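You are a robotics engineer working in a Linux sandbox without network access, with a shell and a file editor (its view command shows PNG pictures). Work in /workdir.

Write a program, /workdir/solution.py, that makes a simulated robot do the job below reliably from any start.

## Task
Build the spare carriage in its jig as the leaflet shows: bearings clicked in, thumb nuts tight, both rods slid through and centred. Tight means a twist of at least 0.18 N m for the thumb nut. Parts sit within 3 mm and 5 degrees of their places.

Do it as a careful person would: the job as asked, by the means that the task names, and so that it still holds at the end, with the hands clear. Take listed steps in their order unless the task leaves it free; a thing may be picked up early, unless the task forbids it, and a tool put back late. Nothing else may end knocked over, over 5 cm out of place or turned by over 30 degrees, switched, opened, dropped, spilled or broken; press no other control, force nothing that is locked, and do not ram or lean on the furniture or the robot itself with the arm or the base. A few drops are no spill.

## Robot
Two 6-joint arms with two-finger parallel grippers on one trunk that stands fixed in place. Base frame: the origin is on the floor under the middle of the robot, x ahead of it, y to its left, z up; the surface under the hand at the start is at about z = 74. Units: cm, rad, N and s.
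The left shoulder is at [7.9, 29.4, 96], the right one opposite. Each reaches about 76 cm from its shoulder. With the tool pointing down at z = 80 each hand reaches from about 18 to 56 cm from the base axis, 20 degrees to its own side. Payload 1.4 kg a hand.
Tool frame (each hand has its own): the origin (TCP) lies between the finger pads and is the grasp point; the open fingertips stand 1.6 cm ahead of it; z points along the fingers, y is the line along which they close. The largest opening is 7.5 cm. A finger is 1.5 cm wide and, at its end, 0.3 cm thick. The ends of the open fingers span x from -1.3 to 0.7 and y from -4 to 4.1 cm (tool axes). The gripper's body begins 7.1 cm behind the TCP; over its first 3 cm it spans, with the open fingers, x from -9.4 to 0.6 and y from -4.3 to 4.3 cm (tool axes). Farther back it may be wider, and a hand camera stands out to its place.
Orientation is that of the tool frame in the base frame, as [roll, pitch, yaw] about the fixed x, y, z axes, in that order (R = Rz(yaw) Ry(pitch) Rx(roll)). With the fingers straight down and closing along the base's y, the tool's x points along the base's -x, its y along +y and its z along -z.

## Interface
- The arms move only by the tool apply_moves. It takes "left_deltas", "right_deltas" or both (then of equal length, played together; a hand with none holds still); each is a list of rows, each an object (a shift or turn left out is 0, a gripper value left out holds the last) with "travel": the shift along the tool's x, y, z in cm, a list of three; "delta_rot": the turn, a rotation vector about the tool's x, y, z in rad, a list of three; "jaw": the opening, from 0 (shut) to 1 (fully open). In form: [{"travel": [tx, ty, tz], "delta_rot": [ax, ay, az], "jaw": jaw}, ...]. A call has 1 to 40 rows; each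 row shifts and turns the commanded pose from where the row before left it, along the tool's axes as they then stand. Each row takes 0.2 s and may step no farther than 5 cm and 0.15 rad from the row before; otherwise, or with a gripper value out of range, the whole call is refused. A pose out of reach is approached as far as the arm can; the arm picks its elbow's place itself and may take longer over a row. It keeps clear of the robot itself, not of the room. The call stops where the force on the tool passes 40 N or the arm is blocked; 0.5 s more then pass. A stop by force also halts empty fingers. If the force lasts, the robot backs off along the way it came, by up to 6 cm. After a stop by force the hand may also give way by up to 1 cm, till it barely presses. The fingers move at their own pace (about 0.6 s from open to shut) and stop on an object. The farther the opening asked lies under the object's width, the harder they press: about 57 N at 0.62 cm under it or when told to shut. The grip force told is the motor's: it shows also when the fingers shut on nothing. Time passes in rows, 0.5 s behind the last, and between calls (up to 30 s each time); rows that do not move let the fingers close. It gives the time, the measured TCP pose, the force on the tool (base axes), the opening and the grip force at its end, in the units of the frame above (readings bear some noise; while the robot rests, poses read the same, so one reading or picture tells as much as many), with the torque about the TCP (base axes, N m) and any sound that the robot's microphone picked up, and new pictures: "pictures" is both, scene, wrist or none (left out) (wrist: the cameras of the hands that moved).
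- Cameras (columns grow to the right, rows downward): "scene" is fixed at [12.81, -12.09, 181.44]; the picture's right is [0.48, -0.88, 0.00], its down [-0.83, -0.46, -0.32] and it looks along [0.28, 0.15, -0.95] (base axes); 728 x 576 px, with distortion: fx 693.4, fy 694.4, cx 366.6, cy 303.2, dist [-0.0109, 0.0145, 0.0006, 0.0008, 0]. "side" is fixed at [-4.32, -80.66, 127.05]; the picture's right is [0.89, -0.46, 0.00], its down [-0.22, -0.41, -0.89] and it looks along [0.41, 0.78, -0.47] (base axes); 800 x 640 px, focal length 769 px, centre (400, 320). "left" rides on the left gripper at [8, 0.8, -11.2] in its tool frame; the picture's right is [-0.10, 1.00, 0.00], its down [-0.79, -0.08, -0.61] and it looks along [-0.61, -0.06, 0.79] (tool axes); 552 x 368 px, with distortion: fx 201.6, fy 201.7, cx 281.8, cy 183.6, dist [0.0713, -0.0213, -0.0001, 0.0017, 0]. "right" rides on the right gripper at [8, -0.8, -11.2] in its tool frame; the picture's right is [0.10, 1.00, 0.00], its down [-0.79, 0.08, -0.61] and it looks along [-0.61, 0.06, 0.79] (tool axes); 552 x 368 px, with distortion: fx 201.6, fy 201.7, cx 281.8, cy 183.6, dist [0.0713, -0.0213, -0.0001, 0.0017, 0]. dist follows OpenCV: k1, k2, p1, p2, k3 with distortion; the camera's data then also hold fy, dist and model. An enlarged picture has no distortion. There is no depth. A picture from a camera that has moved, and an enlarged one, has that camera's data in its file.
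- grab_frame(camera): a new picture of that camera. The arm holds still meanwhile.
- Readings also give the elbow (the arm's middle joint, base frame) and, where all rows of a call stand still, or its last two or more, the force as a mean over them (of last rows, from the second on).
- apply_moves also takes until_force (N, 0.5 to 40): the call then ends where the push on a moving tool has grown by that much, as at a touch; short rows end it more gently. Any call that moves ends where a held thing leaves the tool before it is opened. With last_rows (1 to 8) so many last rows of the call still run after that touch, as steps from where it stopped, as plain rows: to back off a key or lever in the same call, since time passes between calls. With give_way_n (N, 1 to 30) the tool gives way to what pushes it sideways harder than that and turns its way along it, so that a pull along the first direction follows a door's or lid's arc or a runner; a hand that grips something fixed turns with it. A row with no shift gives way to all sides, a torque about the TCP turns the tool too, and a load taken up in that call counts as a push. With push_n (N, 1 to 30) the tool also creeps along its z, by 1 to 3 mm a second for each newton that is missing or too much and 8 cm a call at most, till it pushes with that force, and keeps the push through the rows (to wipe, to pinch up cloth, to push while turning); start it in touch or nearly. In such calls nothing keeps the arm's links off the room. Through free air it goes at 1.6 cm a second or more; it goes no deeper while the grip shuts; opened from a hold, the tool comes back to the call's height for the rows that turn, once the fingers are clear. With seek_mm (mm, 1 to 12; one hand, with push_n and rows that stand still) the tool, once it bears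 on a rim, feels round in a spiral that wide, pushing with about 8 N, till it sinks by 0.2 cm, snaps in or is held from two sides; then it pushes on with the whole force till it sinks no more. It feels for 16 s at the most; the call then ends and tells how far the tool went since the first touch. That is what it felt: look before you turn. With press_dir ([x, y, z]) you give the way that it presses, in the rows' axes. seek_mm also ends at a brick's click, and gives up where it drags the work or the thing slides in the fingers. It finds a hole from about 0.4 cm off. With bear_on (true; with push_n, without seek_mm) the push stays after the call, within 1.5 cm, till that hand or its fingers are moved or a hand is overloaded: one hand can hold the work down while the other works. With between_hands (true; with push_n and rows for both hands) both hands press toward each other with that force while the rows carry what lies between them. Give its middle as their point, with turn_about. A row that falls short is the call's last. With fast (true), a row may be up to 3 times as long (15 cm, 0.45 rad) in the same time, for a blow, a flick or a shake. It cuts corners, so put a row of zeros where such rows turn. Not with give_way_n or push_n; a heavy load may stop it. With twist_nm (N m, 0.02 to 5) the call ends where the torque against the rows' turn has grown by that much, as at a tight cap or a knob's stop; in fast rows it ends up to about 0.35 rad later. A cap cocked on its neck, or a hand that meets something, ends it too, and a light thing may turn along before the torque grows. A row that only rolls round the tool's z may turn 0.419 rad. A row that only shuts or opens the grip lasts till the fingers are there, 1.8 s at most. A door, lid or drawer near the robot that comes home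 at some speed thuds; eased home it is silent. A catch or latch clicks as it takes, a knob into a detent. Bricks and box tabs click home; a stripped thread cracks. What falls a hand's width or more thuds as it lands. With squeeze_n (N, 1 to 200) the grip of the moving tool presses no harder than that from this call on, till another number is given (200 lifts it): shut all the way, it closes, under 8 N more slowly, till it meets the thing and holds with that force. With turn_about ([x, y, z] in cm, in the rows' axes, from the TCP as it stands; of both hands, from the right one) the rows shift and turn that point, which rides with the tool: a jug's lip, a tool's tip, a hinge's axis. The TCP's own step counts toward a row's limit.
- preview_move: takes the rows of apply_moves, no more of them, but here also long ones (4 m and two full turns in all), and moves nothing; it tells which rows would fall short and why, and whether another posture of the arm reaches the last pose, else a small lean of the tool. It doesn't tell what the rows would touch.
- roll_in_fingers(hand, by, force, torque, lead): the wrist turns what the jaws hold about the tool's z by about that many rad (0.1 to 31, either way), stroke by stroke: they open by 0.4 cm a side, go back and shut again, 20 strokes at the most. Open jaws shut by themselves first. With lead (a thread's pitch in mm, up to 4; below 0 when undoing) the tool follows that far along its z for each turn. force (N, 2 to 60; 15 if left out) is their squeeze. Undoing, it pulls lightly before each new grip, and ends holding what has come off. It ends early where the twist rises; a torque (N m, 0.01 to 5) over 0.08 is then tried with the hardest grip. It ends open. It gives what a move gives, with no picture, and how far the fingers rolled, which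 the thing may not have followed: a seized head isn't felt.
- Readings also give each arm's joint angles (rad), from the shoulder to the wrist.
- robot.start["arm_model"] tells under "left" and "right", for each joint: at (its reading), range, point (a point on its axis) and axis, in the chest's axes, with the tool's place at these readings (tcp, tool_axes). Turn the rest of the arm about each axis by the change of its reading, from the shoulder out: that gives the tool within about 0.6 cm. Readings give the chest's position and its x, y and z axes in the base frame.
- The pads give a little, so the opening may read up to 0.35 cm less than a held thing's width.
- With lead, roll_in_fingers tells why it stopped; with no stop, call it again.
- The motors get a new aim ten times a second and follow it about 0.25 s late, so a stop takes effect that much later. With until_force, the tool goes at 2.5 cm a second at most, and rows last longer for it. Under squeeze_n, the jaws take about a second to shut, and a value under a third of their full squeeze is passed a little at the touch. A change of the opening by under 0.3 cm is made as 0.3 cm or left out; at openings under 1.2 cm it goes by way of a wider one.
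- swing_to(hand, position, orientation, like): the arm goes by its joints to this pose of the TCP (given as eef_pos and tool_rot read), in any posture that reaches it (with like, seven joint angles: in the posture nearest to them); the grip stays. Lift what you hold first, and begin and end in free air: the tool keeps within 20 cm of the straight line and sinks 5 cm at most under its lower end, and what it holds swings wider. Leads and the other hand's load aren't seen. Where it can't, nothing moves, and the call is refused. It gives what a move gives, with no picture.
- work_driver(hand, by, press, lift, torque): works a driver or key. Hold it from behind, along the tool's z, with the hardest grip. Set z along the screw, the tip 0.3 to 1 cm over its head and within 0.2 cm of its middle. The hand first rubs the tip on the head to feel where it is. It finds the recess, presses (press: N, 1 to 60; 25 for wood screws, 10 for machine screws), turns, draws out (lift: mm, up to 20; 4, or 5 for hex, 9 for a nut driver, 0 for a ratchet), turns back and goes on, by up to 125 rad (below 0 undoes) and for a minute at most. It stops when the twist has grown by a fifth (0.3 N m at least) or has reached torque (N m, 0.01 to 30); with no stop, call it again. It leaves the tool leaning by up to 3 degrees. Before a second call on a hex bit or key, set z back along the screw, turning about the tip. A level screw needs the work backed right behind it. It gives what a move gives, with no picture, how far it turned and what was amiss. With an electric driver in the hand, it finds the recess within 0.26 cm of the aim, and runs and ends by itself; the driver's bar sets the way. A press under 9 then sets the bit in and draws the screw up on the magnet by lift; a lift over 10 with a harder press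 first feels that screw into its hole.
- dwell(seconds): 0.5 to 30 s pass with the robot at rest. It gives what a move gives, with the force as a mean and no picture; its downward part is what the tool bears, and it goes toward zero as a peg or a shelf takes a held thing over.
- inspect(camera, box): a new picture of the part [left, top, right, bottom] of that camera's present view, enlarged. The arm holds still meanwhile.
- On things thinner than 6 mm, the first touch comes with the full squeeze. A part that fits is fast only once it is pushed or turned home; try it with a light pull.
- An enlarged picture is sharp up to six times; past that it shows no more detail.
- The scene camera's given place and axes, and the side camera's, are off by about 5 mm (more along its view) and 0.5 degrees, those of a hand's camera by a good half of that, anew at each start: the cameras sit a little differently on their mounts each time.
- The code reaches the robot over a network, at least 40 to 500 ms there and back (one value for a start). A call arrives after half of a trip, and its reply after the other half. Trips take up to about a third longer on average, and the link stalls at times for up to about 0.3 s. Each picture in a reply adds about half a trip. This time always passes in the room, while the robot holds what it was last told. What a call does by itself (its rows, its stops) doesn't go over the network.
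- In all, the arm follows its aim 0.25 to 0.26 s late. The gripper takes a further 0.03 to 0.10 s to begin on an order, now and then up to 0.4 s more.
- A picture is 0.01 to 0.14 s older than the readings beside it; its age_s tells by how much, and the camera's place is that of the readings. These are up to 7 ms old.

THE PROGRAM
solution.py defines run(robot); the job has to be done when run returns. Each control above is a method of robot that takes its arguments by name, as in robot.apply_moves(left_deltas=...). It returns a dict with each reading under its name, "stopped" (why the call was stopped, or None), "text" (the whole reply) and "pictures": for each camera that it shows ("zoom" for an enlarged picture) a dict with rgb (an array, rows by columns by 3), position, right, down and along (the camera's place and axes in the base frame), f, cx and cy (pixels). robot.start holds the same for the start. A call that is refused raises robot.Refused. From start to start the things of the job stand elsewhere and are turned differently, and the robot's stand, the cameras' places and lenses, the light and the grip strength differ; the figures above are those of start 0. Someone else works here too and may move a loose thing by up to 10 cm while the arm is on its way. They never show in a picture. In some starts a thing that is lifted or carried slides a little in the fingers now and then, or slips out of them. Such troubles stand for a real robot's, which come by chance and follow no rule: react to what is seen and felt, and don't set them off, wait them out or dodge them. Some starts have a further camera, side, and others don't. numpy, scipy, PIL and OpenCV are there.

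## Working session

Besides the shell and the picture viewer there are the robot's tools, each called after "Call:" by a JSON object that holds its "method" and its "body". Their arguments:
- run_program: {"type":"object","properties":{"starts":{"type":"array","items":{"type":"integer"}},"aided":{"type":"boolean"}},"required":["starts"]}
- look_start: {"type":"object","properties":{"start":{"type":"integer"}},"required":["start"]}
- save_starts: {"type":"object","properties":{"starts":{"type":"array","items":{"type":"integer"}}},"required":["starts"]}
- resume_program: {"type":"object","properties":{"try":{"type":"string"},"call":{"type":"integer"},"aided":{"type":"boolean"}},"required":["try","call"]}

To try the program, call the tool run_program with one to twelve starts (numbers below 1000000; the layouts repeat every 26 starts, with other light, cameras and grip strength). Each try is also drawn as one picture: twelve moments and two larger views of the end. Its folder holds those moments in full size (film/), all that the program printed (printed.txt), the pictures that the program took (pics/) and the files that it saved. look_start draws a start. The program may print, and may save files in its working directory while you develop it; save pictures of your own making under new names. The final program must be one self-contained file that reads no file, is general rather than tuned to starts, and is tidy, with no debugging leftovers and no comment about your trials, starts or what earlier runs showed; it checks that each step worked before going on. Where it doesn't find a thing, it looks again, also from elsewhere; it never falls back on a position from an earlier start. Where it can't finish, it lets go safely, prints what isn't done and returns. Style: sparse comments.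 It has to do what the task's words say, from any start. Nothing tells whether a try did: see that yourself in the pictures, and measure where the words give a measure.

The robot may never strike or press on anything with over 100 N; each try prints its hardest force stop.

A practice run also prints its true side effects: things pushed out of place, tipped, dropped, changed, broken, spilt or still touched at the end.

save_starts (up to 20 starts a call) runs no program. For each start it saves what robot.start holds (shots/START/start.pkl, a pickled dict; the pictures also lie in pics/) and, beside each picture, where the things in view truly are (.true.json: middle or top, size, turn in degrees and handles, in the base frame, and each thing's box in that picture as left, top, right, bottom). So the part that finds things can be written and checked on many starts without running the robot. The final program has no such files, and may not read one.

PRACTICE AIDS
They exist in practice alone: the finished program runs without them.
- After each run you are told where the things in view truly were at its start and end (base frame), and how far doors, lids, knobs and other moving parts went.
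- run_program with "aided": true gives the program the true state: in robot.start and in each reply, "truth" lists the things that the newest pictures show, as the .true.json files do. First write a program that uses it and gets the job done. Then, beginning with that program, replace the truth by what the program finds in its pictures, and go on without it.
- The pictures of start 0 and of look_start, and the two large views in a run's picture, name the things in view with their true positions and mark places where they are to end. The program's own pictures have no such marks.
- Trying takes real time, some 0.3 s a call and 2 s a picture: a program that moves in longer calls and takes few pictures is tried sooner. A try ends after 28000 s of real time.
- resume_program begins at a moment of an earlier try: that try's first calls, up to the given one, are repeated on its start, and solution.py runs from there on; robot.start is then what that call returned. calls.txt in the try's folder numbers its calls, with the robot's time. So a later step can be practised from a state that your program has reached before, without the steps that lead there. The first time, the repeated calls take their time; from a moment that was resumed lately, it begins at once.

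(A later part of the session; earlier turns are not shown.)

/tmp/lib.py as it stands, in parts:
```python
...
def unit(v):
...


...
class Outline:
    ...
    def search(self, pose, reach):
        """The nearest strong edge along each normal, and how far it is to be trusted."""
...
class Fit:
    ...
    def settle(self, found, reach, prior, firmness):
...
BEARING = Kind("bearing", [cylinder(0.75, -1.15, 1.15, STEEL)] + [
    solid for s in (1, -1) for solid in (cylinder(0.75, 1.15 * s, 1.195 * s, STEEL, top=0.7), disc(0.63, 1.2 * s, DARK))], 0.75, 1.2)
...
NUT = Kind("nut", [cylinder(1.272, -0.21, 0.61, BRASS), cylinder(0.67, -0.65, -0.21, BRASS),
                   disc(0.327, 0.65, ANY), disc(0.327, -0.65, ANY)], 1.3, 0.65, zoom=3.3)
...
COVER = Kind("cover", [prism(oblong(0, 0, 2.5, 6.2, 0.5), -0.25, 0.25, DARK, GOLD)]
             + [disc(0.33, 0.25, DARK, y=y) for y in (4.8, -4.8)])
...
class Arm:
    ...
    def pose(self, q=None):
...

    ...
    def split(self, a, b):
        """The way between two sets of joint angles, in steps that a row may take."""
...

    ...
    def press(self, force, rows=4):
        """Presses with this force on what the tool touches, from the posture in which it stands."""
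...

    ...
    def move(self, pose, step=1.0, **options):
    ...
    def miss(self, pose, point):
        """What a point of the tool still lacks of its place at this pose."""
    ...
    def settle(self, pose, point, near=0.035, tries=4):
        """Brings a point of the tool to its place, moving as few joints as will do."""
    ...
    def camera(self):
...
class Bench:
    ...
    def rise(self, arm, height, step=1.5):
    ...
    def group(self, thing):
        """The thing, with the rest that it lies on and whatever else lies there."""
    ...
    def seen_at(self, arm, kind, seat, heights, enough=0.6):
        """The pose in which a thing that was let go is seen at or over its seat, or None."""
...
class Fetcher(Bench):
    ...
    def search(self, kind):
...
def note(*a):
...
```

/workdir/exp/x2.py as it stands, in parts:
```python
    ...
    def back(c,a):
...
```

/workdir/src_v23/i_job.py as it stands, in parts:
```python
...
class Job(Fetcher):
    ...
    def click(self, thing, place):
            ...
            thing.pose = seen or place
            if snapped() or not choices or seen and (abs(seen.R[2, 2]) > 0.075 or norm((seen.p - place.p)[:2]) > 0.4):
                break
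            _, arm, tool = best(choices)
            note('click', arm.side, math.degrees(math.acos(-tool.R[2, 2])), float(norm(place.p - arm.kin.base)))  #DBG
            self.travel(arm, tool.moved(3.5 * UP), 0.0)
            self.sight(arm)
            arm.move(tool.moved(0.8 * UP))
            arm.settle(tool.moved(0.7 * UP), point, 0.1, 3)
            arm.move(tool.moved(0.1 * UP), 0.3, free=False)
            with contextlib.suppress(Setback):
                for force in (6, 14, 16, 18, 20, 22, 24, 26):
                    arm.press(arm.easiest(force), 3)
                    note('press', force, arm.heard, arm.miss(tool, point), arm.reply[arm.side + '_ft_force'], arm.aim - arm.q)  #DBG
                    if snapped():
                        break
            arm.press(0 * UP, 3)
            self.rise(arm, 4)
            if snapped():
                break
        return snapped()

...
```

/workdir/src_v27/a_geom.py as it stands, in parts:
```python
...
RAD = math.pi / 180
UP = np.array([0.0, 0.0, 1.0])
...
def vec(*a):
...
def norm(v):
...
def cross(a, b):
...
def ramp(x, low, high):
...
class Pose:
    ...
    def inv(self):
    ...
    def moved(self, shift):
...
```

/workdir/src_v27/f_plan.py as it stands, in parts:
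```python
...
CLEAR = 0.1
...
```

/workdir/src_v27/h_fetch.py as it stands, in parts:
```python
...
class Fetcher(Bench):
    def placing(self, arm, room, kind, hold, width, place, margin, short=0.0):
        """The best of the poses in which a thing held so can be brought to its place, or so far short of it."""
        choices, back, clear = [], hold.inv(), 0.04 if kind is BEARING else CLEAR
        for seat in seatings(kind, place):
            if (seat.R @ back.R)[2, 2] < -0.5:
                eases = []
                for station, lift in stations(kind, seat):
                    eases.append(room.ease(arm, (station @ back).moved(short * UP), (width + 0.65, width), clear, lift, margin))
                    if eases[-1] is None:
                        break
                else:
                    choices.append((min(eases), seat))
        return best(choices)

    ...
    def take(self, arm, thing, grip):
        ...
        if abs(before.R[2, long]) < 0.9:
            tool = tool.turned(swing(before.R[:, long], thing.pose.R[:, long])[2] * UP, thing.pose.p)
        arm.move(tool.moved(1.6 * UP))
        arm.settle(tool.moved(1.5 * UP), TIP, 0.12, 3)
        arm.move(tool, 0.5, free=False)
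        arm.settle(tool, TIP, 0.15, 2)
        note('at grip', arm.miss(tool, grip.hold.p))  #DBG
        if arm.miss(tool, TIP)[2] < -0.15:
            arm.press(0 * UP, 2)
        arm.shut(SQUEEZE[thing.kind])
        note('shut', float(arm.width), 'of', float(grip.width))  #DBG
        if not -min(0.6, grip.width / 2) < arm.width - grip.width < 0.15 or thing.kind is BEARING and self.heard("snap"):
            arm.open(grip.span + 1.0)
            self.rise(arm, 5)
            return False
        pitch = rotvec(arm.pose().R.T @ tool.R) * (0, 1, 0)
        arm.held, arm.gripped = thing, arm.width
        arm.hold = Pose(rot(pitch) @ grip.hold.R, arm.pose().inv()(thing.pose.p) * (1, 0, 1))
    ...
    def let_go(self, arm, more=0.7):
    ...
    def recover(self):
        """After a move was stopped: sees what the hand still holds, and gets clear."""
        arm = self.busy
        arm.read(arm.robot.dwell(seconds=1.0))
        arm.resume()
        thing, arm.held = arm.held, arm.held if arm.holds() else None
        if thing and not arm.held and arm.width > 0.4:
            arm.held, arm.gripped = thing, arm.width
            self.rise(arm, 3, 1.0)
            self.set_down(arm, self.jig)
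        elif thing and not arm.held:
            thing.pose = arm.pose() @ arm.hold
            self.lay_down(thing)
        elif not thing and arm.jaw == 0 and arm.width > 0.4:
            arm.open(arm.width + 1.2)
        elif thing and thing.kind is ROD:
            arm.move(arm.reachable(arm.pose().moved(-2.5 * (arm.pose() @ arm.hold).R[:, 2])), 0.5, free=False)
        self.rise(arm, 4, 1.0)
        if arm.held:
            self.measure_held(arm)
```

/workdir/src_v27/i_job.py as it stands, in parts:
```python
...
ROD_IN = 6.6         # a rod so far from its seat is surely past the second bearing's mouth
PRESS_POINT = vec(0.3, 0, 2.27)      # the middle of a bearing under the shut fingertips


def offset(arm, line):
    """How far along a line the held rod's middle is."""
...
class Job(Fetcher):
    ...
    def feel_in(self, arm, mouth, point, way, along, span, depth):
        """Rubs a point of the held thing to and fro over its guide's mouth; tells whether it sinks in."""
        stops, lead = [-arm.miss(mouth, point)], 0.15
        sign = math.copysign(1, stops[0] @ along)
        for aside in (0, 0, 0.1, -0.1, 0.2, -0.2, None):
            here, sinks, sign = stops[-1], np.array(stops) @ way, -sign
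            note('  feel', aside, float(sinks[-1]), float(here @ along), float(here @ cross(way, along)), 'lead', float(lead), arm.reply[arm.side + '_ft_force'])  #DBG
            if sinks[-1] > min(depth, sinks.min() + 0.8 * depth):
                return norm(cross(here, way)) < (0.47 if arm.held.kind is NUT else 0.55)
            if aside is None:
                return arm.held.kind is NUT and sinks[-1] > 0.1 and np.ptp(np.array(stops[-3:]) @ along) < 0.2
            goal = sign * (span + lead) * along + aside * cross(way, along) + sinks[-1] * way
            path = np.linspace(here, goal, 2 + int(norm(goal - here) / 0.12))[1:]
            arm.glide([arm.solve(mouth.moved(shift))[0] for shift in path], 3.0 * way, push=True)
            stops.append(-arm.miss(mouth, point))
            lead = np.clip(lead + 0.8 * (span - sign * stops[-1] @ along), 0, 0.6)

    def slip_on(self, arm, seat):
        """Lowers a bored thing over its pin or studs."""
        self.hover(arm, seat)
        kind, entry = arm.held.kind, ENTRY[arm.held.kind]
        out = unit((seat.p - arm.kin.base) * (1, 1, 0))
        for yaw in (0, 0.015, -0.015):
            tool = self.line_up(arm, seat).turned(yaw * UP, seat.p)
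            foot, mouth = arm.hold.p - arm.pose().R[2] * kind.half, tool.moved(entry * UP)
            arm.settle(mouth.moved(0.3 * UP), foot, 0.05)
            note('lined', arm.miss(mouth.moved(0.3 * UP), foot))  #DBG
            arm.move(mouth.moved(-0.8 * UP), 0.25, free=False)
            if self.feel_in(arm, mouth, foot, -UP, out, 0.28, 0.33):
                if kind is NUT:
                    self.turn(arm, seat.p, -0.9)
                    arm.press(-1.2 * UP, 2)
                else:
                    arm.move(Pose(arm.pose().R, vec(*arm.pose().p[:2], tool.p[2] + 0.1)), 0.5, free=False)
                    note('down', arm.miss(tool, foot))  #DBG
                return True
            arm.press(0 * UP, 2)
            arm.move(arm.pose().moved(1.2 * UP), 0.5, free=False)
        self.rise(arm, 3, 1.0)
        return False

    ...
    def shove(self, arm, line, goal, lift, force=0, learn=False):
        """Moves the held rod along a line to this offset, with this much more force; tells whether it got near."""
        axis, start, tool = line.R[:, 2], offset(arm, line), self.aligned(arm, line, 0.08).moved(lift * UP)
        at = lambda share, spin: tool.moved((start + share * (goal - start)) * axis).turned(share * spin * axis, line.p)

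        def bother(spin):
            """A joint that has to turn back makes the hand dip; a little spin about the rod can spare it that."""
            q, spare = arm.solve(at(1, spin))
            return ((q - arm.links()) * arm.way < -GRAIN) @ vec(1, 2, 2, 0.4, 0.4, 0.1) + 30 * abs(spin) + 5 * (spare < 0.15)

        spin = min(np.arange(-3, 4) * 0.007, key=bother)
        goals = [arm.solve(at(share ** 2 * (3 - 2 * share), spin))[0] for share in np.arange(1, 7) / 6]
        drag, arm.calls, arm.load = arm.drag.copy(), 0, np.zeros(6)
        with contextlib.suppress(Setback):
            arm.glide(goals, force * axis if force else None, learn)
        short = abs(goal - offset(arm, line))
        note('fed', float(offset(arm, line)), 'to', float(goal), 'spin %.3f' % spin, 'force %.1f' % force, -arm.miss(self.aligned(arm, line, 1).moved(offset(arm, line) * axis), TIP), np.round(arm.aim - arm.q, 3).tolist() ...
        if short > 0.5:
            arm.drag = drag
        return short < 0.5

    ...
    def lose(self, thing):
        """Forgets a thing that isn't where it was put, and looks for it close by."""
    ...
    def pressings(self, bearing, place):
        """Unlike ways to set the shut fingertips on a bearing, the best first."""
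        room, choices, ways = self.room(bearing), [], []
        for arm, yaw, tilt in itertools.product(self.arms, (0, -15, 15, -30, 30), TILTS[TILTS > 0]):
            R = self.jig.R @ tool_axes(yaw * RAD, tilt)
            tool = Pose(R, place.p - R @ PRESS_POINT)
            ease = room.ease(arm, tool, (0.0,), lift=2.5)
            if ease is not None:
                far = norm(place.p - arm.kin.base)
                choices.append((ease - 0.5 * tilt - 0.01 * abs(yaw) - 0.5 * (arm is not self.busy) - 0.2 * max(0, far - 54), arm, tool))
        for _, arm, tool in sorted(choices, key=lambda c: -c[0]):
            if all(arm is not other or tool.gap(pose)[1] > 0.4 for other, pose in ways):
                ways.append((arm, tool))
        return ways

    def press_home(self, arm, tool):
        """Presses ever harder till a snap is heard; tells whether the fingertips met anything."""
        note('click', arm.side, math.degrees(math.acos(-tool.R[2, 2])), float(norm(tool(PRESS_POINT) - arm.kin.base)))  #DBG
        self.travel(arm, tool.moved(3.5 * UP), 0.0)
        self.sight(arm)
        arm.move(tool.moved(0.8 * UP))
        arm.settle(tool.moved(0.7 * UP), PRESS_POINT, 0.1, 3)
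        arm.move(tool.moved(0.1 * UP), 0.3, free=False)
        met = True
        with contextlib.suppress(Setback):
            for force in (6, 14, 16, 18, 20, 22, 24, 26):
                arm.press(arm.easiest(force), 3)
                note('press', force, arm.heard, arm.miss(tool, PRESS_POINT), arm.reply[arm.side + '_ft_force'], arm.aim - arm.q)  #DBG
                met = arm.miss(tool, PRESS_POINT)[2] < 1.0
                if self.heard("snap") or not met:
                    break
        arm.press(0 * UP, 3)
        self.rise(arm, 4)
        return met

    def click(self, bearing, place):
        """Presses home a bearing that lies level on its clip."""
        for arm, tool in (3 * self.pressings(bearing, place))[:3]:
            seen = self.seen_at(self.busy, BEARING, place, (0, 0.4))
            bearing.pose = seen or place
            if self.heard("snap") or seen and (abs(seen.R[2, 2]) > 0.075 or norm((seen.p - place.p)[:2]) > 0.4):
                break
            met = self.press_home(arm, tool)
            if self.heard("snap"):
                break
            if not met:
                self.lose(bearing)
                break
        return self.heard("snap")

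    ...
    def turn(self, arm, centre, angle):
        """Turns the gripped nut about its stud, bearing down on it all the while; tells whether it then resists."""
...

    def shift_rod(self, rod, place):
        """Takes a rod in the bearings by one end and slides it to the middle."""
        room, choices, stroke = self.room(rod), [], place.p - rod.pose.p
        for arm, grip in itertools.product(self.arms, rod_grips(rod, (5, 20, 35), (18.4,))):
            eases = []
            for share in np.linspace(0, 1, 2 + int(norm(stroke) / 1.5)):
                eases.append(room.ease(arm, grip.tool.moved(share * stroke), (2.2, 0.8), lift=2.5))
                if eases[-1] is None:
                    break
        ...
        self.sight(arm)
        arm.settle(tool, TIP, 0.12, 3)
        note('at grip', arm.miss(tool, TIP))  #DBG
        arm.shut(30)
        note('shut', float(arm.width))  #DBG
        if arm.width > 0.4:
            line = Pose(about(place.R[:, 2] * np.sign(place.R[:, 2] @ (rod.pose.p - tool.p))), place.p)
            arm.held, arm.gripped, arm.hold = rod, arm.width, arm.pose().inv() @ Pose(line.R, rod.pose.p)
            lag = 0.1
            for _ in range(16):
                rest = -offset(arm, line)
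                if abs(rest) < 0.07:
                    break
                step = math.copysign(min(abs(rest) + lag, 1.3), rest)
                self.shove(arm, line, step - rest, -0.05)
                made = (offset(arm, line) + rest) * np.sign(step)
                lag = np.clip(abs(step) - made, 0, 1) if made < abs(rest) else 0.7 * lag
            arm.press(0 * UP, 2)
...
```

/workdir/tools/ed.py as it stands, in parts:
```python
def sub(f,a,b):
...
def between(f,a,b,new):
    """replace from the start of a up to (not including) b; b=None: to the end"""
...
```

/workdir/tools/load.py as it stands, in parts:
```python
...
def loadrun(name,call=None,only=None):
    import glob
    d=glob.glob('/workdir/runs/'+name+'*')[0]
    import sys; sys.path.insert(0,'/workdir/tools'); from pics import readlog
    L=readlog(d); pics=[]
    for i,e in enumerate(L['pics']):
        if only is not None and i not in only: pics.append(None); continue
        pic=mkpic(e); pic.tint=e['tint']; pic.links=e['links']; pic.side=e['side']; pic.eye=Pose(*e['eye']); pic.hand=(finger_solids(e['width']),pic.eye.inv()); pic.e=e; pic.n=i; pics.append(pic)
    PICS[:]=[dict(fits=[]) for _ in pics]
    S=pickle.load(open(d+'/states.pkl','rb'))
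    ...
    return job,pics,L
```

```bash
cd /workdir && python3 - <<'E'
import sys
sys.path.insert(0,'/workdir/tools')
from ed import sub, between
J='src/i_job.py'; H='src/h_fetch.py'; F='src/f_plan.py'
sub(J,'''PRESS_POINT = vec(0.3, 0, 2.27)      # the middle of a bearing under the shut fingertips


''','''

def pressed(R):
    """The middle of a bearing under the shut fingertips; leaning ones bear on its top with their edge."""
    return vec(0.3 + 0.55 * ramp(math.acos(-R[2, 2]), 15 * RAD, 45 * RAD), 0, 2.26)


''')
sub(J,"tool = Pose(R, place.p - R @ PRESS_POINT)","tool = Pose(R, place.p - R @ pressed(R))")
sub(J,'''        note('click', arm.side, math.degrees(math.acos(-tool.R[2, 2])), float(norm(tool(PRESS_POINT) - arm.kin.base)))  #DBG
''','''        point, met = pressed(tool.R), True
        note('click', arm.side, math.degrees(math.acos(-tool.R[2, 2])), float(norm(tool(point) - arm.kin.base)))  #DBG
''')
sub(J,"arm.settle(tool.moved(0.7 * UP), PRESS_POINT, 0.1, 3)","arm.settle(tool.moved(0.7 * UP), point, 0.1, 3)")
sub(J,'''        met = True
        with contextlib.suppress(Setback):
            for force''','''        with contextlib.suppress(Setback):
            for force''')
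sub(J,"arm.heard, arm.miss(tool, PRESS_POINT),","arm.heard, arm.miss(tool, point),")
sub(J,"met = arm.miss(tool, PRESS_POINT)[2] < 1.0","met = arm.miss(tool, point)[2] < 0.7 + 0.045 * force")
sub(J,'''            if not met:
                self.lose(bearing)''','''            if not met and not self.seen_at(arm, BEARING, place, (0, 0.4), 0.5):
                self.lose(bearing)''')
sub(J,'''            if sinks[-1] > min(depth, sinks.min() + 0.8 * depth):
                return norm(cross(here, way)) < (0.47 if arm.held.kind is NUT else 0.55)
            if aside is None:
                return arm.held.kind is NUT and sinks[-1] > 0.1 and np.ptp(np.array(stops[-3:]) @ along) < 0.2
''','''            if sinks[-1] > np.clip(sinks.min() + 0.8 * depth, 0.1 if nut else 0.7 * depth, depth):
                return norm(cross(here, way)) < (0.47 if nut else 0.55)
            if aside is None:
                return nut and sinks[-1] > 0.1 and np.ptp(np.array(stops[-3:]) @ along) < 0.2
''')
sub(J,"stops, lead = [-arm.miss(mouth, point)], 0.15","stops, lead, nut = [-arm.miss(mouth, point)], 0.15, arm.held.kind is NUT")
between(J,'''            if self.feel_in(arm, mouth, foot, -UP, out, 0.28, 0.33):''','''        self.rise(arm, 3, 1.0)
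        return False

    def thread''','''            sunk = self.feel_in(arm, mouth, foot, -UP, out, 0.28, 0.33)
            if sunk and kind is NUT:
                self.turn(arm, seat.p, -0.9)
                arm.press(-1.2 * UP, 2)
                return True
            if sunk:
                arm.move(Pose(arm.pose().R, vec(*arm.pose().p[:2], tool.p[2] + 0.1)), 0.5, free=False)
                note('down', arm.miss(tool, foot))  #DBG
                if norm(arm.miss(tool, foot)[:2]) < 0.55:
                    return True
            arm.press(0 * UP, 2)
            arm.move(arm.pose().moved((1.2 + max(0, arm.miss(mouth, foot)[2] - 0.4)) * UP), 0.5, free=False)
''')
between(J,'''            lag = 0.1
            for _ in range(16):''','''            arm.press(0 * UP, 2)
            self.let_go(arm, 1.0)''','''            self.slide_home(arm, line)
''')
sub(J,'''    def shift_rod(self, rod, place):''','''    def slide_home(self, arm, line):
        """Slides the gripped rod to the middle: by long steps while it runs, by force where it sticks."""
        lag, force = 0.1, 0
        for _ in range(24):
            rest = -offset(arm, line)
            if abs(rest) < 0.07 or force > 5:
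                break
            step = math.copysign(min(abs(rest) + lag, 0.3 if force else 1.3), rest)
            self.shove(arm, line, step - rest, -0.05, math.copysign(force, rest))
            made = (offset(arm, line) + rest) * np.sign(step)
            lag = np.clip(abs(step) - made, 0, 1) if made < abs(rest) else 0.7 * lag
            force = force + 1 if made < 0.2 and abs(rest) > 0.8 else 0

    def shift_rod(self, rod, place):''')
sub(H,'''            if (seat.R @ back.R)[2, 2] < -0.5:''','''            if (seat.R @ back.R)[2, 2] < -steep:''')
sub(H,'''        choices, back, clear = [], hold.inv(), 0.04 if kind is BEARING else CLEAR
''','''        choices, back, clear = [], hold.inv(), 0.04 if kind is BEARING else CLEAR
        steep = 0.7 if kind is NUT else 0.5      # a nut held more aslant is seen edge-on, and its depth misjudged
''')
E
cat tools/ed.py; sed -n '/def slip_on/,/def thread/p;/def shift_rod/,/def rod_ends/p' src/i_job.py; grep -n "def ramp" -A3 src/a_geom.py; cat exp/full1.py; cat mk.sh
```

```text
def sub(f,a,b):
    f='/workdir/src/'+f if '/' not in f else ('/workdir/'+f if f[0]!='/' else f)
    s=open(f).read(); assert s.count(a)==1,(f,s.count(a),a); open(f,'w').write(s.replace(a,b))
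def between(f,a,b,new):
    """replace from the start of a up to (not including) b; b=None: to the end"""
    f='/workdir/src/'+f if '/' not in f else ('/workdir/'+f if f[0]!='/' else f)
    s=open(f).read(); assert s.count(a)==1,(f,s.count(a),a); i=s.index(a); j=s.index(b,i+1) if b else len(s)
    open(f,'w').write(s[:i]+new+s[j:])
    def slip_on(self, arm, seat):
        """Lowers a bored thing over its pin or studs."""
        self.hover(arm, seat)
        kind, entry = arm.held.kind, ENTRY[arm.held.kind]
        out = unit((seat.p - arm.kin.base) * (1, 1, 0))
        for yaw in (0, 0.015, -0.015):
            tool = self.line_up(arm, seat).turned(yaw * UP, seat.p)
            foot, mouth = arm.hold.p - arm.pose().R[2] * kind.half, tool.moved(entry * UP)
            arm.settle(mouth.moved(0.3 * UP), foot, 0.05)
            note('lined', arm.miss(mouth.moved(0.3 * UP), foot))  #DBG
            arm.move(mouth.moved(-0.8 * UP), 0.25, free=False)
            sunk = self.feel_in(arm, mouth, foot, -UP, out, 0.28, 0.33)
            if sunk and kind is NUT:
                self.turn(arm, seat.p, -0.9)
                arm.press(-1.2 * UP, 2)
                return True
            if sunk:
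                arm.move(Pose(arm.pose().R, vec(*arm.pose().p[:2], tool.p[2] + 0.1)), 0.5, free=False)
                note('down', arm.miss(tool, foot))  #DBG
                if norm(arm.miss(tool, foot)[:2]) < 0.55:
                    return True
            arm.press(0 * UP, 2)
            arm.move(arm.pose().moved((1.2 + max(0, arm.miss(mouth, foot)[2] - 0.4)) * UP), 0.5, free=False)
        self.rise(arm, 3, 1.0)
        return False

    def thread(self, arm, seat):
    def shift_rod(self, rod, place):
        """Takes a rod in the bearings by one end and slides it to the middle."""
        room, choices, stroke = self.room(rod), [], place.p - rod.pose.p
        for arm, grip in itertools.product(self.arms, rod_grips(rod, (5, 20, 35), (18.4,))):
            eases = []
            for share in np.linspace(0, 1, 2 + int(norm(stroke) / 1.5)):
                eases.append(room.ease(arm, grip.tool.moved(share * stroke), (2.2, 0.8), lift=2.5))
                if eases[-1] is None:
                    break
            else:
                choices.append((min(eases) - 0.3 * grip.cost + 0.5 * (arm is self.busy), arm, grip.tool))
        if not choices:
            raise Stuck("a rod's end can't be reached")
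        _, arm, tool = best(choices)
        note('shift', arm.side, tool.R[:, 2], stroke)  #DBG
        self.travel(arm, tool.moved(3.5 * UP), 2.2)
        self.sight(arm)
        arm.move(tool.moved(1.8 * UP))
        arm.settle(tool.moved(1.7 * UP), TIP, 0.12, 3)
        arm.move(tool, 0.5, free=False)
        self.sight(arm)
        arm.settle(tool, TIP, 0.12, 3)
        note('at grip', arm.miss(tool, TIP))  #DBG
        arm.shut(30)
        note('shut', float(arm.width))  #DBG
        if arm.width > 0.4:
            line = Pose(about(place.R[:, 2] * np.sign(place.R[:, 2] @ (rod.pose.p - tool.p))), place.p)
            arm.held, arm.gripped, arm.hold = rod, arm.width, arm.pose().inv() @ Pose(line.R, rod.pose.p)
            self.slide_home(arm, line)
            arm.press(0 * UP, 2)
            self.let_go(arm, 1.0)
        self.rise(arm, 4, 1.0)

    def rod_ends(self, arm, pose, span):
35:def ramp(x, low, high):
36-    return np.clip((x - low) / (high - low), 0, 1)
37-
38-
_trace=trace
def trace(arm,n):
    _trace(arm,n)
    if NOW[0]>2500: raise RuntimeError('too long')
_mount=Job.mount
def mount(self,kind,place):
    try: _mount(self,kind,place)
    except Stuck as e:
        note('STUCK',str(e)); print('STUCK',e,'at %.0f s'%NOW[0]); self.stuck=getattr(self,'stuck',0)+1
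        if self.stuck>2: raise
        self.give_up(); self.busy=None
Job.mount=mount
#!/bin/bash
# mk.sh [run-folder call] [extra.py]
cd /workdir; cat src/*.py exp/dbg0.py tools/refine.py tools/dbg.py tools/load.py > /tmp/lib.py
cat src/*.py exp/dbg0.py > solution.py
if [ -d "$1" ]; then python - "$1" "$2" >> solution.py <<'P'
import sys,pickle,base64,zlib
S=pickle.load(open(sys.argv[1]+'/states.pkl','rb')); c=int(sys.argv[2])
print('import base64,zlib\nRESUME=(%d,pickle.loads(zlib.decompress(base64.b64decode(%r))))'%(c,base64.b64encode(zlib.compress(pickle.dumps(S[c])))))
P
shift; shift; fi
for f in "$@"; do cat $f >> solution.py; done
```

```bash
cd /workdir && python3 /tmp/hd.py cover 0 | cut -c1-150; grep -h " down \[" runs/02[4-7]_*/log.txt | python3 -c "
import sys,re,numpy as np
a=np.array([[float(x) for x in re.search(r'\[(.*?)\]',l).group(1).split()] for l in sys.stdin])
r=np.hypot(a[:,0],a[:,1]); print(len(a),np.sort(r)[-10:].round(2), np.sort(a[:,2])[:8])"
```

```text
6_start6264 587 r 11 ray -0.02 0.01 -0.01 sum -0.02 n 1 last 0.90 0.05 -0.01  down -0.03 -0.03 -0.01
6_start6244 585 l 14 ray 0.05 0.01 -0.01 sum 0.05 n 1 last 0.62 0.03 -0.04  down -0.04 -0.02 -0.23
6_start6248 637 l 14 ray 0.10 0.01 -0.01 sum 0.10 n 1 last 0.80 -0.03 0.00  down  0.03 -0.02 -0.21
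6_start6255 686 l 14 ray 0.06 -0.01 -0.01 sum 0.05 n 1 last 0.80 -0.07 0.00  down  0.06 -0.04 -0.13
6_start6257 548 l 14 ray 0.03 0.01 0.00 sum 0.05 n 1 last 0.56 0.06 -0.02  down -0.06  0.01 -0.15
6_start6261 906 r 14 ray -0.01 0.01 -0.01 sum -0.01 n 1 last 0.73 -0.04 -0.03  down  0.05 -0.01 -0.21
7_start7285 828 r 14 ray 0.05 0.01 0.00 sum 0.06 n 1 last 0.36 0.11 -0.02  down -0.1  -0.07 -0.39
7_start7296 578 l 14 ray -0.04 0.00 0.00 sum -0.04 n 1 last 1.07 -0.05 0.01  down  0.03 -0.01 -0.09
7_start7301 602 r 14 ray -0.02 -0.01 0.00 sum -0.03 n 1 last 0.92 -0.12 0.04  down  0.07  0.08 -0.19
7_start7283 604 r 35 ray 0.06 0.04 -0.04 sum 0.07 n 1 last 0.96 -0.05 -0.02  down  0.07  0.02 -0.07
7_start7281 654 r 46 ray 0.08 0.03 -0.04 sum 0.07 n 1 last 0.79 -0.01 -0.01  down -0.11 -0.02 -0.33
7_start7294 665 r 46 ray 0.13 0.06 -0.01 sum 0.19 n 1 last 0.86 0.04 -0.01  down -0.03 -0.03 -0.06
6_start6247 676 r 50 ray 0.07 -0.01 0.00 sum 0.06 n 1 last 0.68 0.04 -0.04  down -0.04 -0.07 -0.15
6_start6252 710 r 50 ray 0.13 0.07 0.13 0.08 sum 0.38 n 9 last 1.16 0.09 -0.01  down -0.13 -0.07 -0.16
6_start6263 538 r 50 ray 0.28 0.07 0.01 sum 0.35 n 2 last 0.69 0.06 -0.14  down -0.04 -0.18 -0.18
7_start7289 903 r 50 ray 0.15 0.06 0.00 sum 0.21 n 1 last 0.72 0.12 -0.13  down -0.04 -0.17 -0.38
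7_start7290 1069 r 50 ray 0.19 0.04 0.00 0.00 sum 0.20 n 1 last 1.16 0.10 -0.08  down -0.   -0.11  0.  
7_start7291 1067 r 50 ray 0.11 0.14 0.07 -0.01 sum 0.32 n 12 last 0.35 0.08 -0.06  down  0.03 -0.22 -0.25
160 [0.25 0.27 0.27 0.27 0.3  0.31 0.32 0.33 0.34 0.69] [-1.88 -0.75 -0.55 -0.5  -0.45 -0.42 -0.41 -0.39]
```

```bash
cd /workdir && python3 - <<'E'
import sys
sys.path.insert(0,'/workdir/tools')
from ed import sub, between
J='src/i_job.py'
sub(J,"if norm(arm.miss(tool, foot)[:2]) < 0.55:","if norm(arm.miss(tool, foot)[:2]) < 0.5:")
sub(J,"out = unit((seat.p - arm.kin.base) * (1, 1, 0))\n        for yaw","out = unit((seat.p - (arm.camera().p if kind is COVER else arm.kin.base)) * (1, 1, 0))\n        for yaw")
E
echo "STEPS=STEPS[:2]" > exp/short2.py; ./mk.sh exp/full1.py && timeout 300 python3 tools/mock.py 021_start3120 49 2>&1 | tail -3; ./mk.sh exp/full1.py exp/short2.py
```

```text
   919 c547 CHECKPOINT end
   919 c547 travel right [ 26. -48.  98.] rise 0 least 3.09
calls 391 pics 157 t 925.4000000000441 cpu 45.62559366226196
```

Call:
{"method": "run_program", "body": {"starts": [7289,7290,7291,8330,8331,8329]}}

```text
start 7289: the program ran to its end; ended at 351 s after 179 calls; force stops 0; side effects: none; picture: runs/028_start7289/film.png
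truly, at the start (base frame, cm): belt idler middle [43.6, 27.3, 74.7], turned 22.0 degrees; belt idler middle [42.0, -5.0, 74.7], turned -129.0 degrees; belt idler middle [37.8, -0.9, 74.7], turned -147.0 degrees; belt idler middle [46.4, -4.0, 74.7], turned -38.0 degrees; spacer middle [37.1, 12.4, 75.0], turned 160.0 degrees; spacer middle [40.1, 3.7, 75.0], turned 68.0 degrees; guide rod middle [42.8, -18.6, 76.0], turned -85.0 degrees; guide rod middle [47.2, -18.2, 76.0], turned -85.0 degrees; cover plate middle [44.0, 15.5, 75.6], turned -77.0 degrees; linear bearing middle [75.8, 38.2, 74.7], turned 137.0 degrees; linear bearing middle [56.5, 11.0, 75.2], turned -95.0 degrees; linear bearing middle [54.7, 27.0, 75.5], turned 123.0 degrees; linear bearing middle [52.1, 42.3, 74.7], turned 167.0 degrees; thumb nut middle [70.9, 28.7, 74.6], turned -25.0 degrees; thumb nut middle [68.5, 10.8, 74.6], turned -110.0 degrees; plate rest middle [44.0, 15.5, 74.7], turned -77.0 degrees
truly, at the end (base frame, cm): belt idler middle [43.6, 27.3, 74.7], turned 22.0 degrees; belt idler middle [42.0, -5.0, 74.7], turned -129.0 degrees; belt idler middle [37.8, -0.9, 74.7], turned -147.0 degrees; belt idler middle [46.4, -4.0, 74.7], turned -38.0 degrees; spacer middle [37.1, 12.4, 75.0], turned 160.0 degrees; spacer middle [40.1, 3.7, 75.0], turned 68.0 degrees; guide rod middle [42.8, -18.6, 76.0], turned -85.0 degrees; guide rod middle [47.2, -18.2, 76.0], turned -85.0 degrees; cover plate middle [44.0, 15.5, 75.6], turned -77.0 degrees; linear bearing middle [75.8, 38.2, 74.7], turned 137.0 degrees; linear bearing middle [62.4, 3.6, 77.4], turned -90.0 degrees; linear bearing middle [62.5, -3.6, 77.4], turned 90.0 degrees; linear bearing middle [52.1, 42.3, 74.7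], turned 167.0 degrees; thumb nut middle [70.9, 28.7, 74.6], turned -25.0 degrees; thumb nut middle [68.5, 10.8, 74.6], turned -110.0 degrees; rod rest middle [45.0, -18.4, 75.0], turned -85.0 degrees
done at 351 s

start 7290: the program ran to its end; ended at 219 s after 127 calls; force stops 0; side effects: none; picture: runs/028_start7290/film.png
truly, at the start (base frame, cm): belt idler middle [48.8, 21.0, 74.7], turned 176.0 degrees; belt idler middle [50.0, 37.1, 74.7], turned 92.0 degrees; belt idler middle [79.0, 31.5, 74.7], turned -163.0 degrees; belt idler middle [45.0, -5.6, 74.7], turned 63.0 degrees; spacer middle [42.0, 6.5, 75.0], turned -45.0 degrees; spacer middle [70.0, 13.9, 75.0], turned 104.0 degrees; guide rod middle [46.7, -22.7, 76.0], turned -83.0 degrees; guide rod middle [51.0, -22.2, 76.0], turned -83.0 degrees; cover plate middle [41.9, 22.9, 75.6], turned -96.0 degrees; linear bearing middle [49.4, 28.5, 74.7], turned 52.0 degrees; linear bearing middle [72.2, 27.2, 74.7], turned -49.0 degrees; linear bearing middle [56.2, 23.2, 75.8], turned -26.0 degrees; linear bearing middle [40.8, -3.8, 74.7], turned 150.0 degrees; thumb nut middle [46.0, 36.0, 74.6], turned 84.0 degrees; thumb nut middle [44.8, 11.0, 74.6], turned -129.0 degrees; rod rest middle [48.8, -22.5, 75.0], turned -83.0 degrees
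truly, at the end (base frame, cm): belt idler middle [48.8, 21.0, 74.7], turned 176.0 degrees; belt idler middle [50.0, 37.1, 74.7], turned 92.0 degrees; belt idler middle [79.0, 31.5, 74.7], turned -163.0 degrees; belt idler middle [45.0, -5.6, 74.7], turned 63.0 degrees; spacer middle [42.0, 6.5, 75.0], turned -45.0 degrees; spacer middle [70.0, 13.9, 75.0], turned 104.0 degrees; guide rod middle [46.7, -22.7, 76.0], turned -83.0 degrees; guide rod middle [51.0, -22.2, 76.0], turned -83.0 degrees; cover plate middle [41.9, 22.9, 75.6], turned -96.0 degrees; linear bearing middle [49.4, 28.5, 74.7], turned 52.0 degrees; linear bearing middle [72.2, 27.2, 74.7], turned -49.0 degrees; linear bearing middle [62.4, 8.6, 77.4], turned -91.0 degrees; linear bearing middle [62.4, 1.4, 77.4], turned 90.0 degrees; thumb nut middle [46.0, 36.0, 74.6], turned 84.0 degrees; thumb nut middle [44.8, 11.0, 74.6], turned -129.0 degrees; plate rest middle [41.9, 22.9, 74.7], turned -96.0 degrees
done at 219 s

start 7291: the program ran to its end; ended at 362 s after 211 calls; force stops 0; side effects: none; picture: runs/028_start7291/film.png
truly, at the start (base frame, cm): belt idler middle [59.9, 11.1, 75.5], turned -57.0 degrees; belt idler middle [52.3, 6.0, 74.7], turned 118.0 degrees; belt idler middle [78.6, 22.3, 74.7], turned -93.0 degrees; belt idler middle [42.8, -1.5, 74.7], turned -95.0 degrees; spacer middle [44.9, 2.7, 75.0], turned -47.0 degrees; spacer middle [70.2, 4.2, 75.0], turned -81.0 degrees; guide rod middle [41.3, -28.7, 76.0], turned -77.0 degrees; guide rod middle [45.6, -27.7, 76.0], turned -77.0 degrees; cover plate middle [41.3, 13.6, 75.6], turned -86.0 degrees; linear bearing middle [70.3, 9.5, 74.7], turned 45.0 degrees; linear bearing middle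 [55.1, 14.8, 75.5], turned -56.0 degrees; linear bearing middle [54.2, 37.2, 74.7], turned 161.0 degrees; linear bearing middle [45.4, -14.4, 74.7], turned -141.0 degrees; thumb nut middle [47.5, 22.3, 74.6], turned 77.0 degrees; thumb nut middle [46.4, 31.3, 74.6], turned 38.0 degrees; rod rest middle [43.5, -28.2, 75.0], turned -77.0 degrees
truly, at the end (base frame, cm): belt idler middle [59.9, 11.1, 75.5], turned -57.0 degrees; belt idler middle [52.3, 6.0, 74.7], turned 118.0 degrees; belt idler middle [78.6, 22.3, 74.7], turned -93.0 degrees; belt idler middle [42.8, -1.5, 74.7], turned -95.0 degrees; spacer middle [44.9, 2.7, 75.0], turned -47.0 degrees; spacer middle [70.2, 4.2, 75.0], turned -81.0 degrees; guide rod middle [41.3, -28.7, 76.0], turned -77.0 degrees; guide rod middle [45.6, -27.7, 76.0], turned -77.0 degrees; cover plate middle [41.3, 13.6, 75.6], turned -86.0 degrees; linear bearing middle [43.0, -8.7, 74.7], turned 92.0 degrees; linear bearing middle [62.4, -1.4, 77.4], turned -90.0 degrees; linear bearing middle [54.2, 37.2, 74.7], turned 161.0 degrees; linear bearing middle [62.5, -8.6, 77.4], turned -90.0 degrees; thumb nut middle [47.5, 22.3, 74.6], turned 77.0 degrees; thumb nut middle [46.4, 31.3, 74.6], turned 38.0 degrees; rod rest middle [43.5, -28.2, 75.0], turned -77.0 degrees
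done at 362 s

start 8330: the program ran to its end; ended at 21 s after 15 calls; force stops 0; side effects: none; picture: runs/028_start8330/film.png
truly, at the start (base frame, cm): belt idler middle [48.8, 21.0, 74.7], turned 176.0 degrees; belt idler middle [50.0, 37.1, 74.7], turned 92.0 degrees; belt idler middle [79.0, 31.5, 74.7], turned -163.0 degrees; belt idler middle [45.0, -5.6, 74.7], turned 63.0 degrees; spacer middle [42.0, 6.5, 75.0], turned -45.0 degrees; spacer middle [70.0, 13.9, 75.0], turned 104.0 degrees; guide rod middle [46.7, -22.7, 76.0], turned -83.0 degrees; guide rod middle [51.0, -22.2, 76.0], turned -83.0 degrees; cover plate middle [41.9, 22.9, 75.6], turned -96.0 degrees; linear bearing middle [49.4, 28.5, 74.7], turned 52.0 degrees; linear bearing middle [72.2, 27.2, 74.7], turned -49.0 degrees; linear bearing middle [56.2, 23.2, 75.8], turned -26.0 degrees; linear bearing middle [40.8, -3.8, 74.7], turned 150.0 degrees; thumb nut middle [46.0, 36.0, 74.6], turned 84.0 degrees; thumb nut middle [44.8, 11.0, 74.6], turned -129.0 degrees; plate rest middle [41.9, 22.9, 74.7], turned -96.0 degrees
truly, at the end (base frame, cm): belt idler middle [48.8, 21.0, 74.7], turned 176.0 degrees; belt idler middle [50.0, 37.1, 74.7], turned 92.0 degrees; belt idler middle [79.0, 31.5, 74.7], turned -163.0 degrees; belt idler middle [45.0, -5.6, 74.7], turned 63.0 degrees; spacer middle [42.0, 6.5, 75.0], turned -45.0 degrees; spacer middle [70.0, 13.9, 75.0], turned 104.0 degrees; guide rod middle [46.7, -22.7, 76.0], turned -83.0 degrees; guide rod middle [51.0, -22.2, 76.0], turned -83.0 degrees; cover plate middle [41.9, 22.9, 75.6], turned -96.0 degrees; linear bearing middle [49.4, 28.5, 74.7], turned 52.0 degrees; linear bearing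 middle [72.2, 27.2, 74.7], turned -49.0 degrees; linear bearing middle [56.2, 23.2, 75.8], turned -26.0 degrees; linear bearing middle [40.8, -3.8, 74.7], turned 150.0 degrees; thumb nut middle [46.0, 36.0, 74.6], turned 84.0 degrees; thumb nut middle [44.8, 11.0, 74.6], turned -129.0 degrees; rod rest middle [48.8, -22.5, 75.0], turned -83.0 degrees
<run_path>.Stuck: the jig was not found at 21 s

start 8331: the program ran to its end; ended at 258 s after 135 calls; force stops 0; side effects: none; picture: runs/028_start8331/film.png
truly, at the start (base frame, cm): belt idler middle [59.9, 11.1, 75.5], turned -57.0 degrees; belt idler middle [52.3, 6.0, 74.7], turned 118.0 degrees; belt idler middle [78.6, 22.3, 74.7], turned -93.0 degrees; belt idler middle [42.8, -1.5, 74.7], turned -95.0 degrees; spacer middle [44.9, 2.7, 75.0], turned -47.0 degrees; spacer middle [70.2, 4.2, 75.0], turned -81.0 degrees; guide rod middle [41.3, -28.7, 76.0], turned -77.0 degrees; guide rod middle [45.6, -27.7, 76.0], turned -77.0 degrees; cover plate middle [41.3, 13.6, 75.6], turned -86.0 degrees; linear bearing middle [70.3, 9.5, 74.7], turned 45.0 degrees; linear bearing middle [55.1, 14.8, 75.5], turned -56.0 degrees; linear bearing middle [54.2, 37.2, 74.7], turned 161.0 degrees; linear bearing middle [45.4, -14.4, 74.7], turned -141.0 degrees; thumb nut middle [47.5, 22.3, 74.6], turned 77.0 degrees; thumb nut middle [46.4, 31.3, 74.6], turned 38.0 degrees; plate rest middle [41.3, 13.6, 74.7], turned -86.0 degrees
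truly, at the end (base frame, cm): belt idler middle [59.9, 11.1, 75.5], turned -57.0 degrees; belt idler middle [52.3, 6.0, 74.7], turned 118.0 degrees; belt idler middle [78.6, 22.3, 74.7], turned -93.0 degrees; belt idler middle [42.8, -1.5, 74.7], turned -95.0 degrees; spacer middle [44.9, 2.7, 75.0], turned -47.0 degrees; spacer middle [70.2, 4.2, 75.0], turned -81.0 degrees; guide rod middle [41.3, -28.7, 76.0], turned -77.0 degrees; guide rod middle [45.6, -27.7, 76.0], turned -77.0 degrees; cover plate middle [41.3, 13.6, 75.6], turned -86.0 degrees; linear bearing middle [62.5, -1.5, 77.4], turned 90.0 degrees; linear bearing middle [55.1, 14.8, 75.5], turned -56.0 degrees; linear bearing middle [54.2, 37.2, 74.7], turned 161.0 degrees; linear bearing middle [62.4, -8.7, 77.4], turned -90.0 degrees; thumb nut middle [47.5, 22.3, 74.6], turned 77.0 degrees; thumb nut middle [46.4, 31.3, 74.6], turned 38.0 degrees; rod rest middle [43.5, -28.2, 75.0], turned -77.0 degrees
done at 258 s

start 8329: the program ran to its end; ended at 344 s after 167 calls; force stops 0; side effects: none; picture: runs/028_start8329/film.png
truly, at the start (base frame, cm): belt idler middle [43.6, 27.3, 74.7], turned 22.0 degrees; belt idler middle [42.0, -5.0, 74.7], turned -129.0 degrees; belt idler middle [37.8, -0.9, 74.7], turned -147.0 degrees; belt idler middle [46.4, -4.0, 74.7], turned -38.0 degrees; spacer middle [37.1, 12.4, 75.0], turned 160.0 degrees; spacer middle [40.1, 3.7, 75.0], turned 68.0 degrees; guide rod middle [42.8, -18.6, 76.0], turned -85.0 degrees; guide rod middle [47.2, -18.2, 76.0], turned -85.0 degrees; cover plate middle [44.0, 15.5, 75.6], turned -77.0 degrees; linear bearing middle [75.8, 38.2, 74.7], turned 137.0 degrees; linear bearing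 middle [56.5, 11.0, 75.2], turned -95.0 degrees; linear bearing middle [54.7, 27.0, 75.5], turned 123.0 degrees; linear bearing middle [52.1, 42.3, 74.7], turned 167.0 degrees; thumb nut middle [70.9, 28.7, 74.6], turned -25.0 degrees; thumb nut middle [68.5, 10.8, 74.6], turned -110.0 degrees; rod rest middle [45.0, -18.4, 75.0], turned -85.0 degrees
truly, at the end (base frame, cm): belt idler middle [43.6, 27.3, 74.7], turned 22.0 degrees; belt idler middle [42.0, -5.0, 74.7], turned -129.0 degrees; belt idler middle [37.8, -0.9, 74.7], turned -147.0 degrees; belt idler middle [46.4, -4.0, 74.7], turned -38.0 degrees; spacer middle [37.1, 12.4, 75.0], turned 160.0 degrees; spacer middle [40.1, 3.7, 75.0], turned 68.0 degrees; guide rod middle [42.8, -18.6, 76.0], turned -85.0 degrees; guide rod middle [47.2, -18.2, 76.0], turned -85.0 degrees; cover plate middle [44.0, 15.5, 75.6], turned -77.0 degrees; linear bearing middle [74.3, 37.5, 74.7], turned 134.0 degrees; linear bearing middle [56.4, 11.5, 75.3], turned -51.0 degrees; linear bearing middle [62.4, 3.6, 77.4], turned 91.0 degrees; linear bearing middle [62.5, -3.6, 77.4], turned 90.0 degrees; thumb nut middle [70.9, 28.7, 74.6], turned -25.0 degrees; thumb nut middle [68.5, 10.8, 74.6], turned -110.0 degrees; rod rest middle [45.0, -18.4, 75.0], turned -85.0 degrees
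done at 344 s
```

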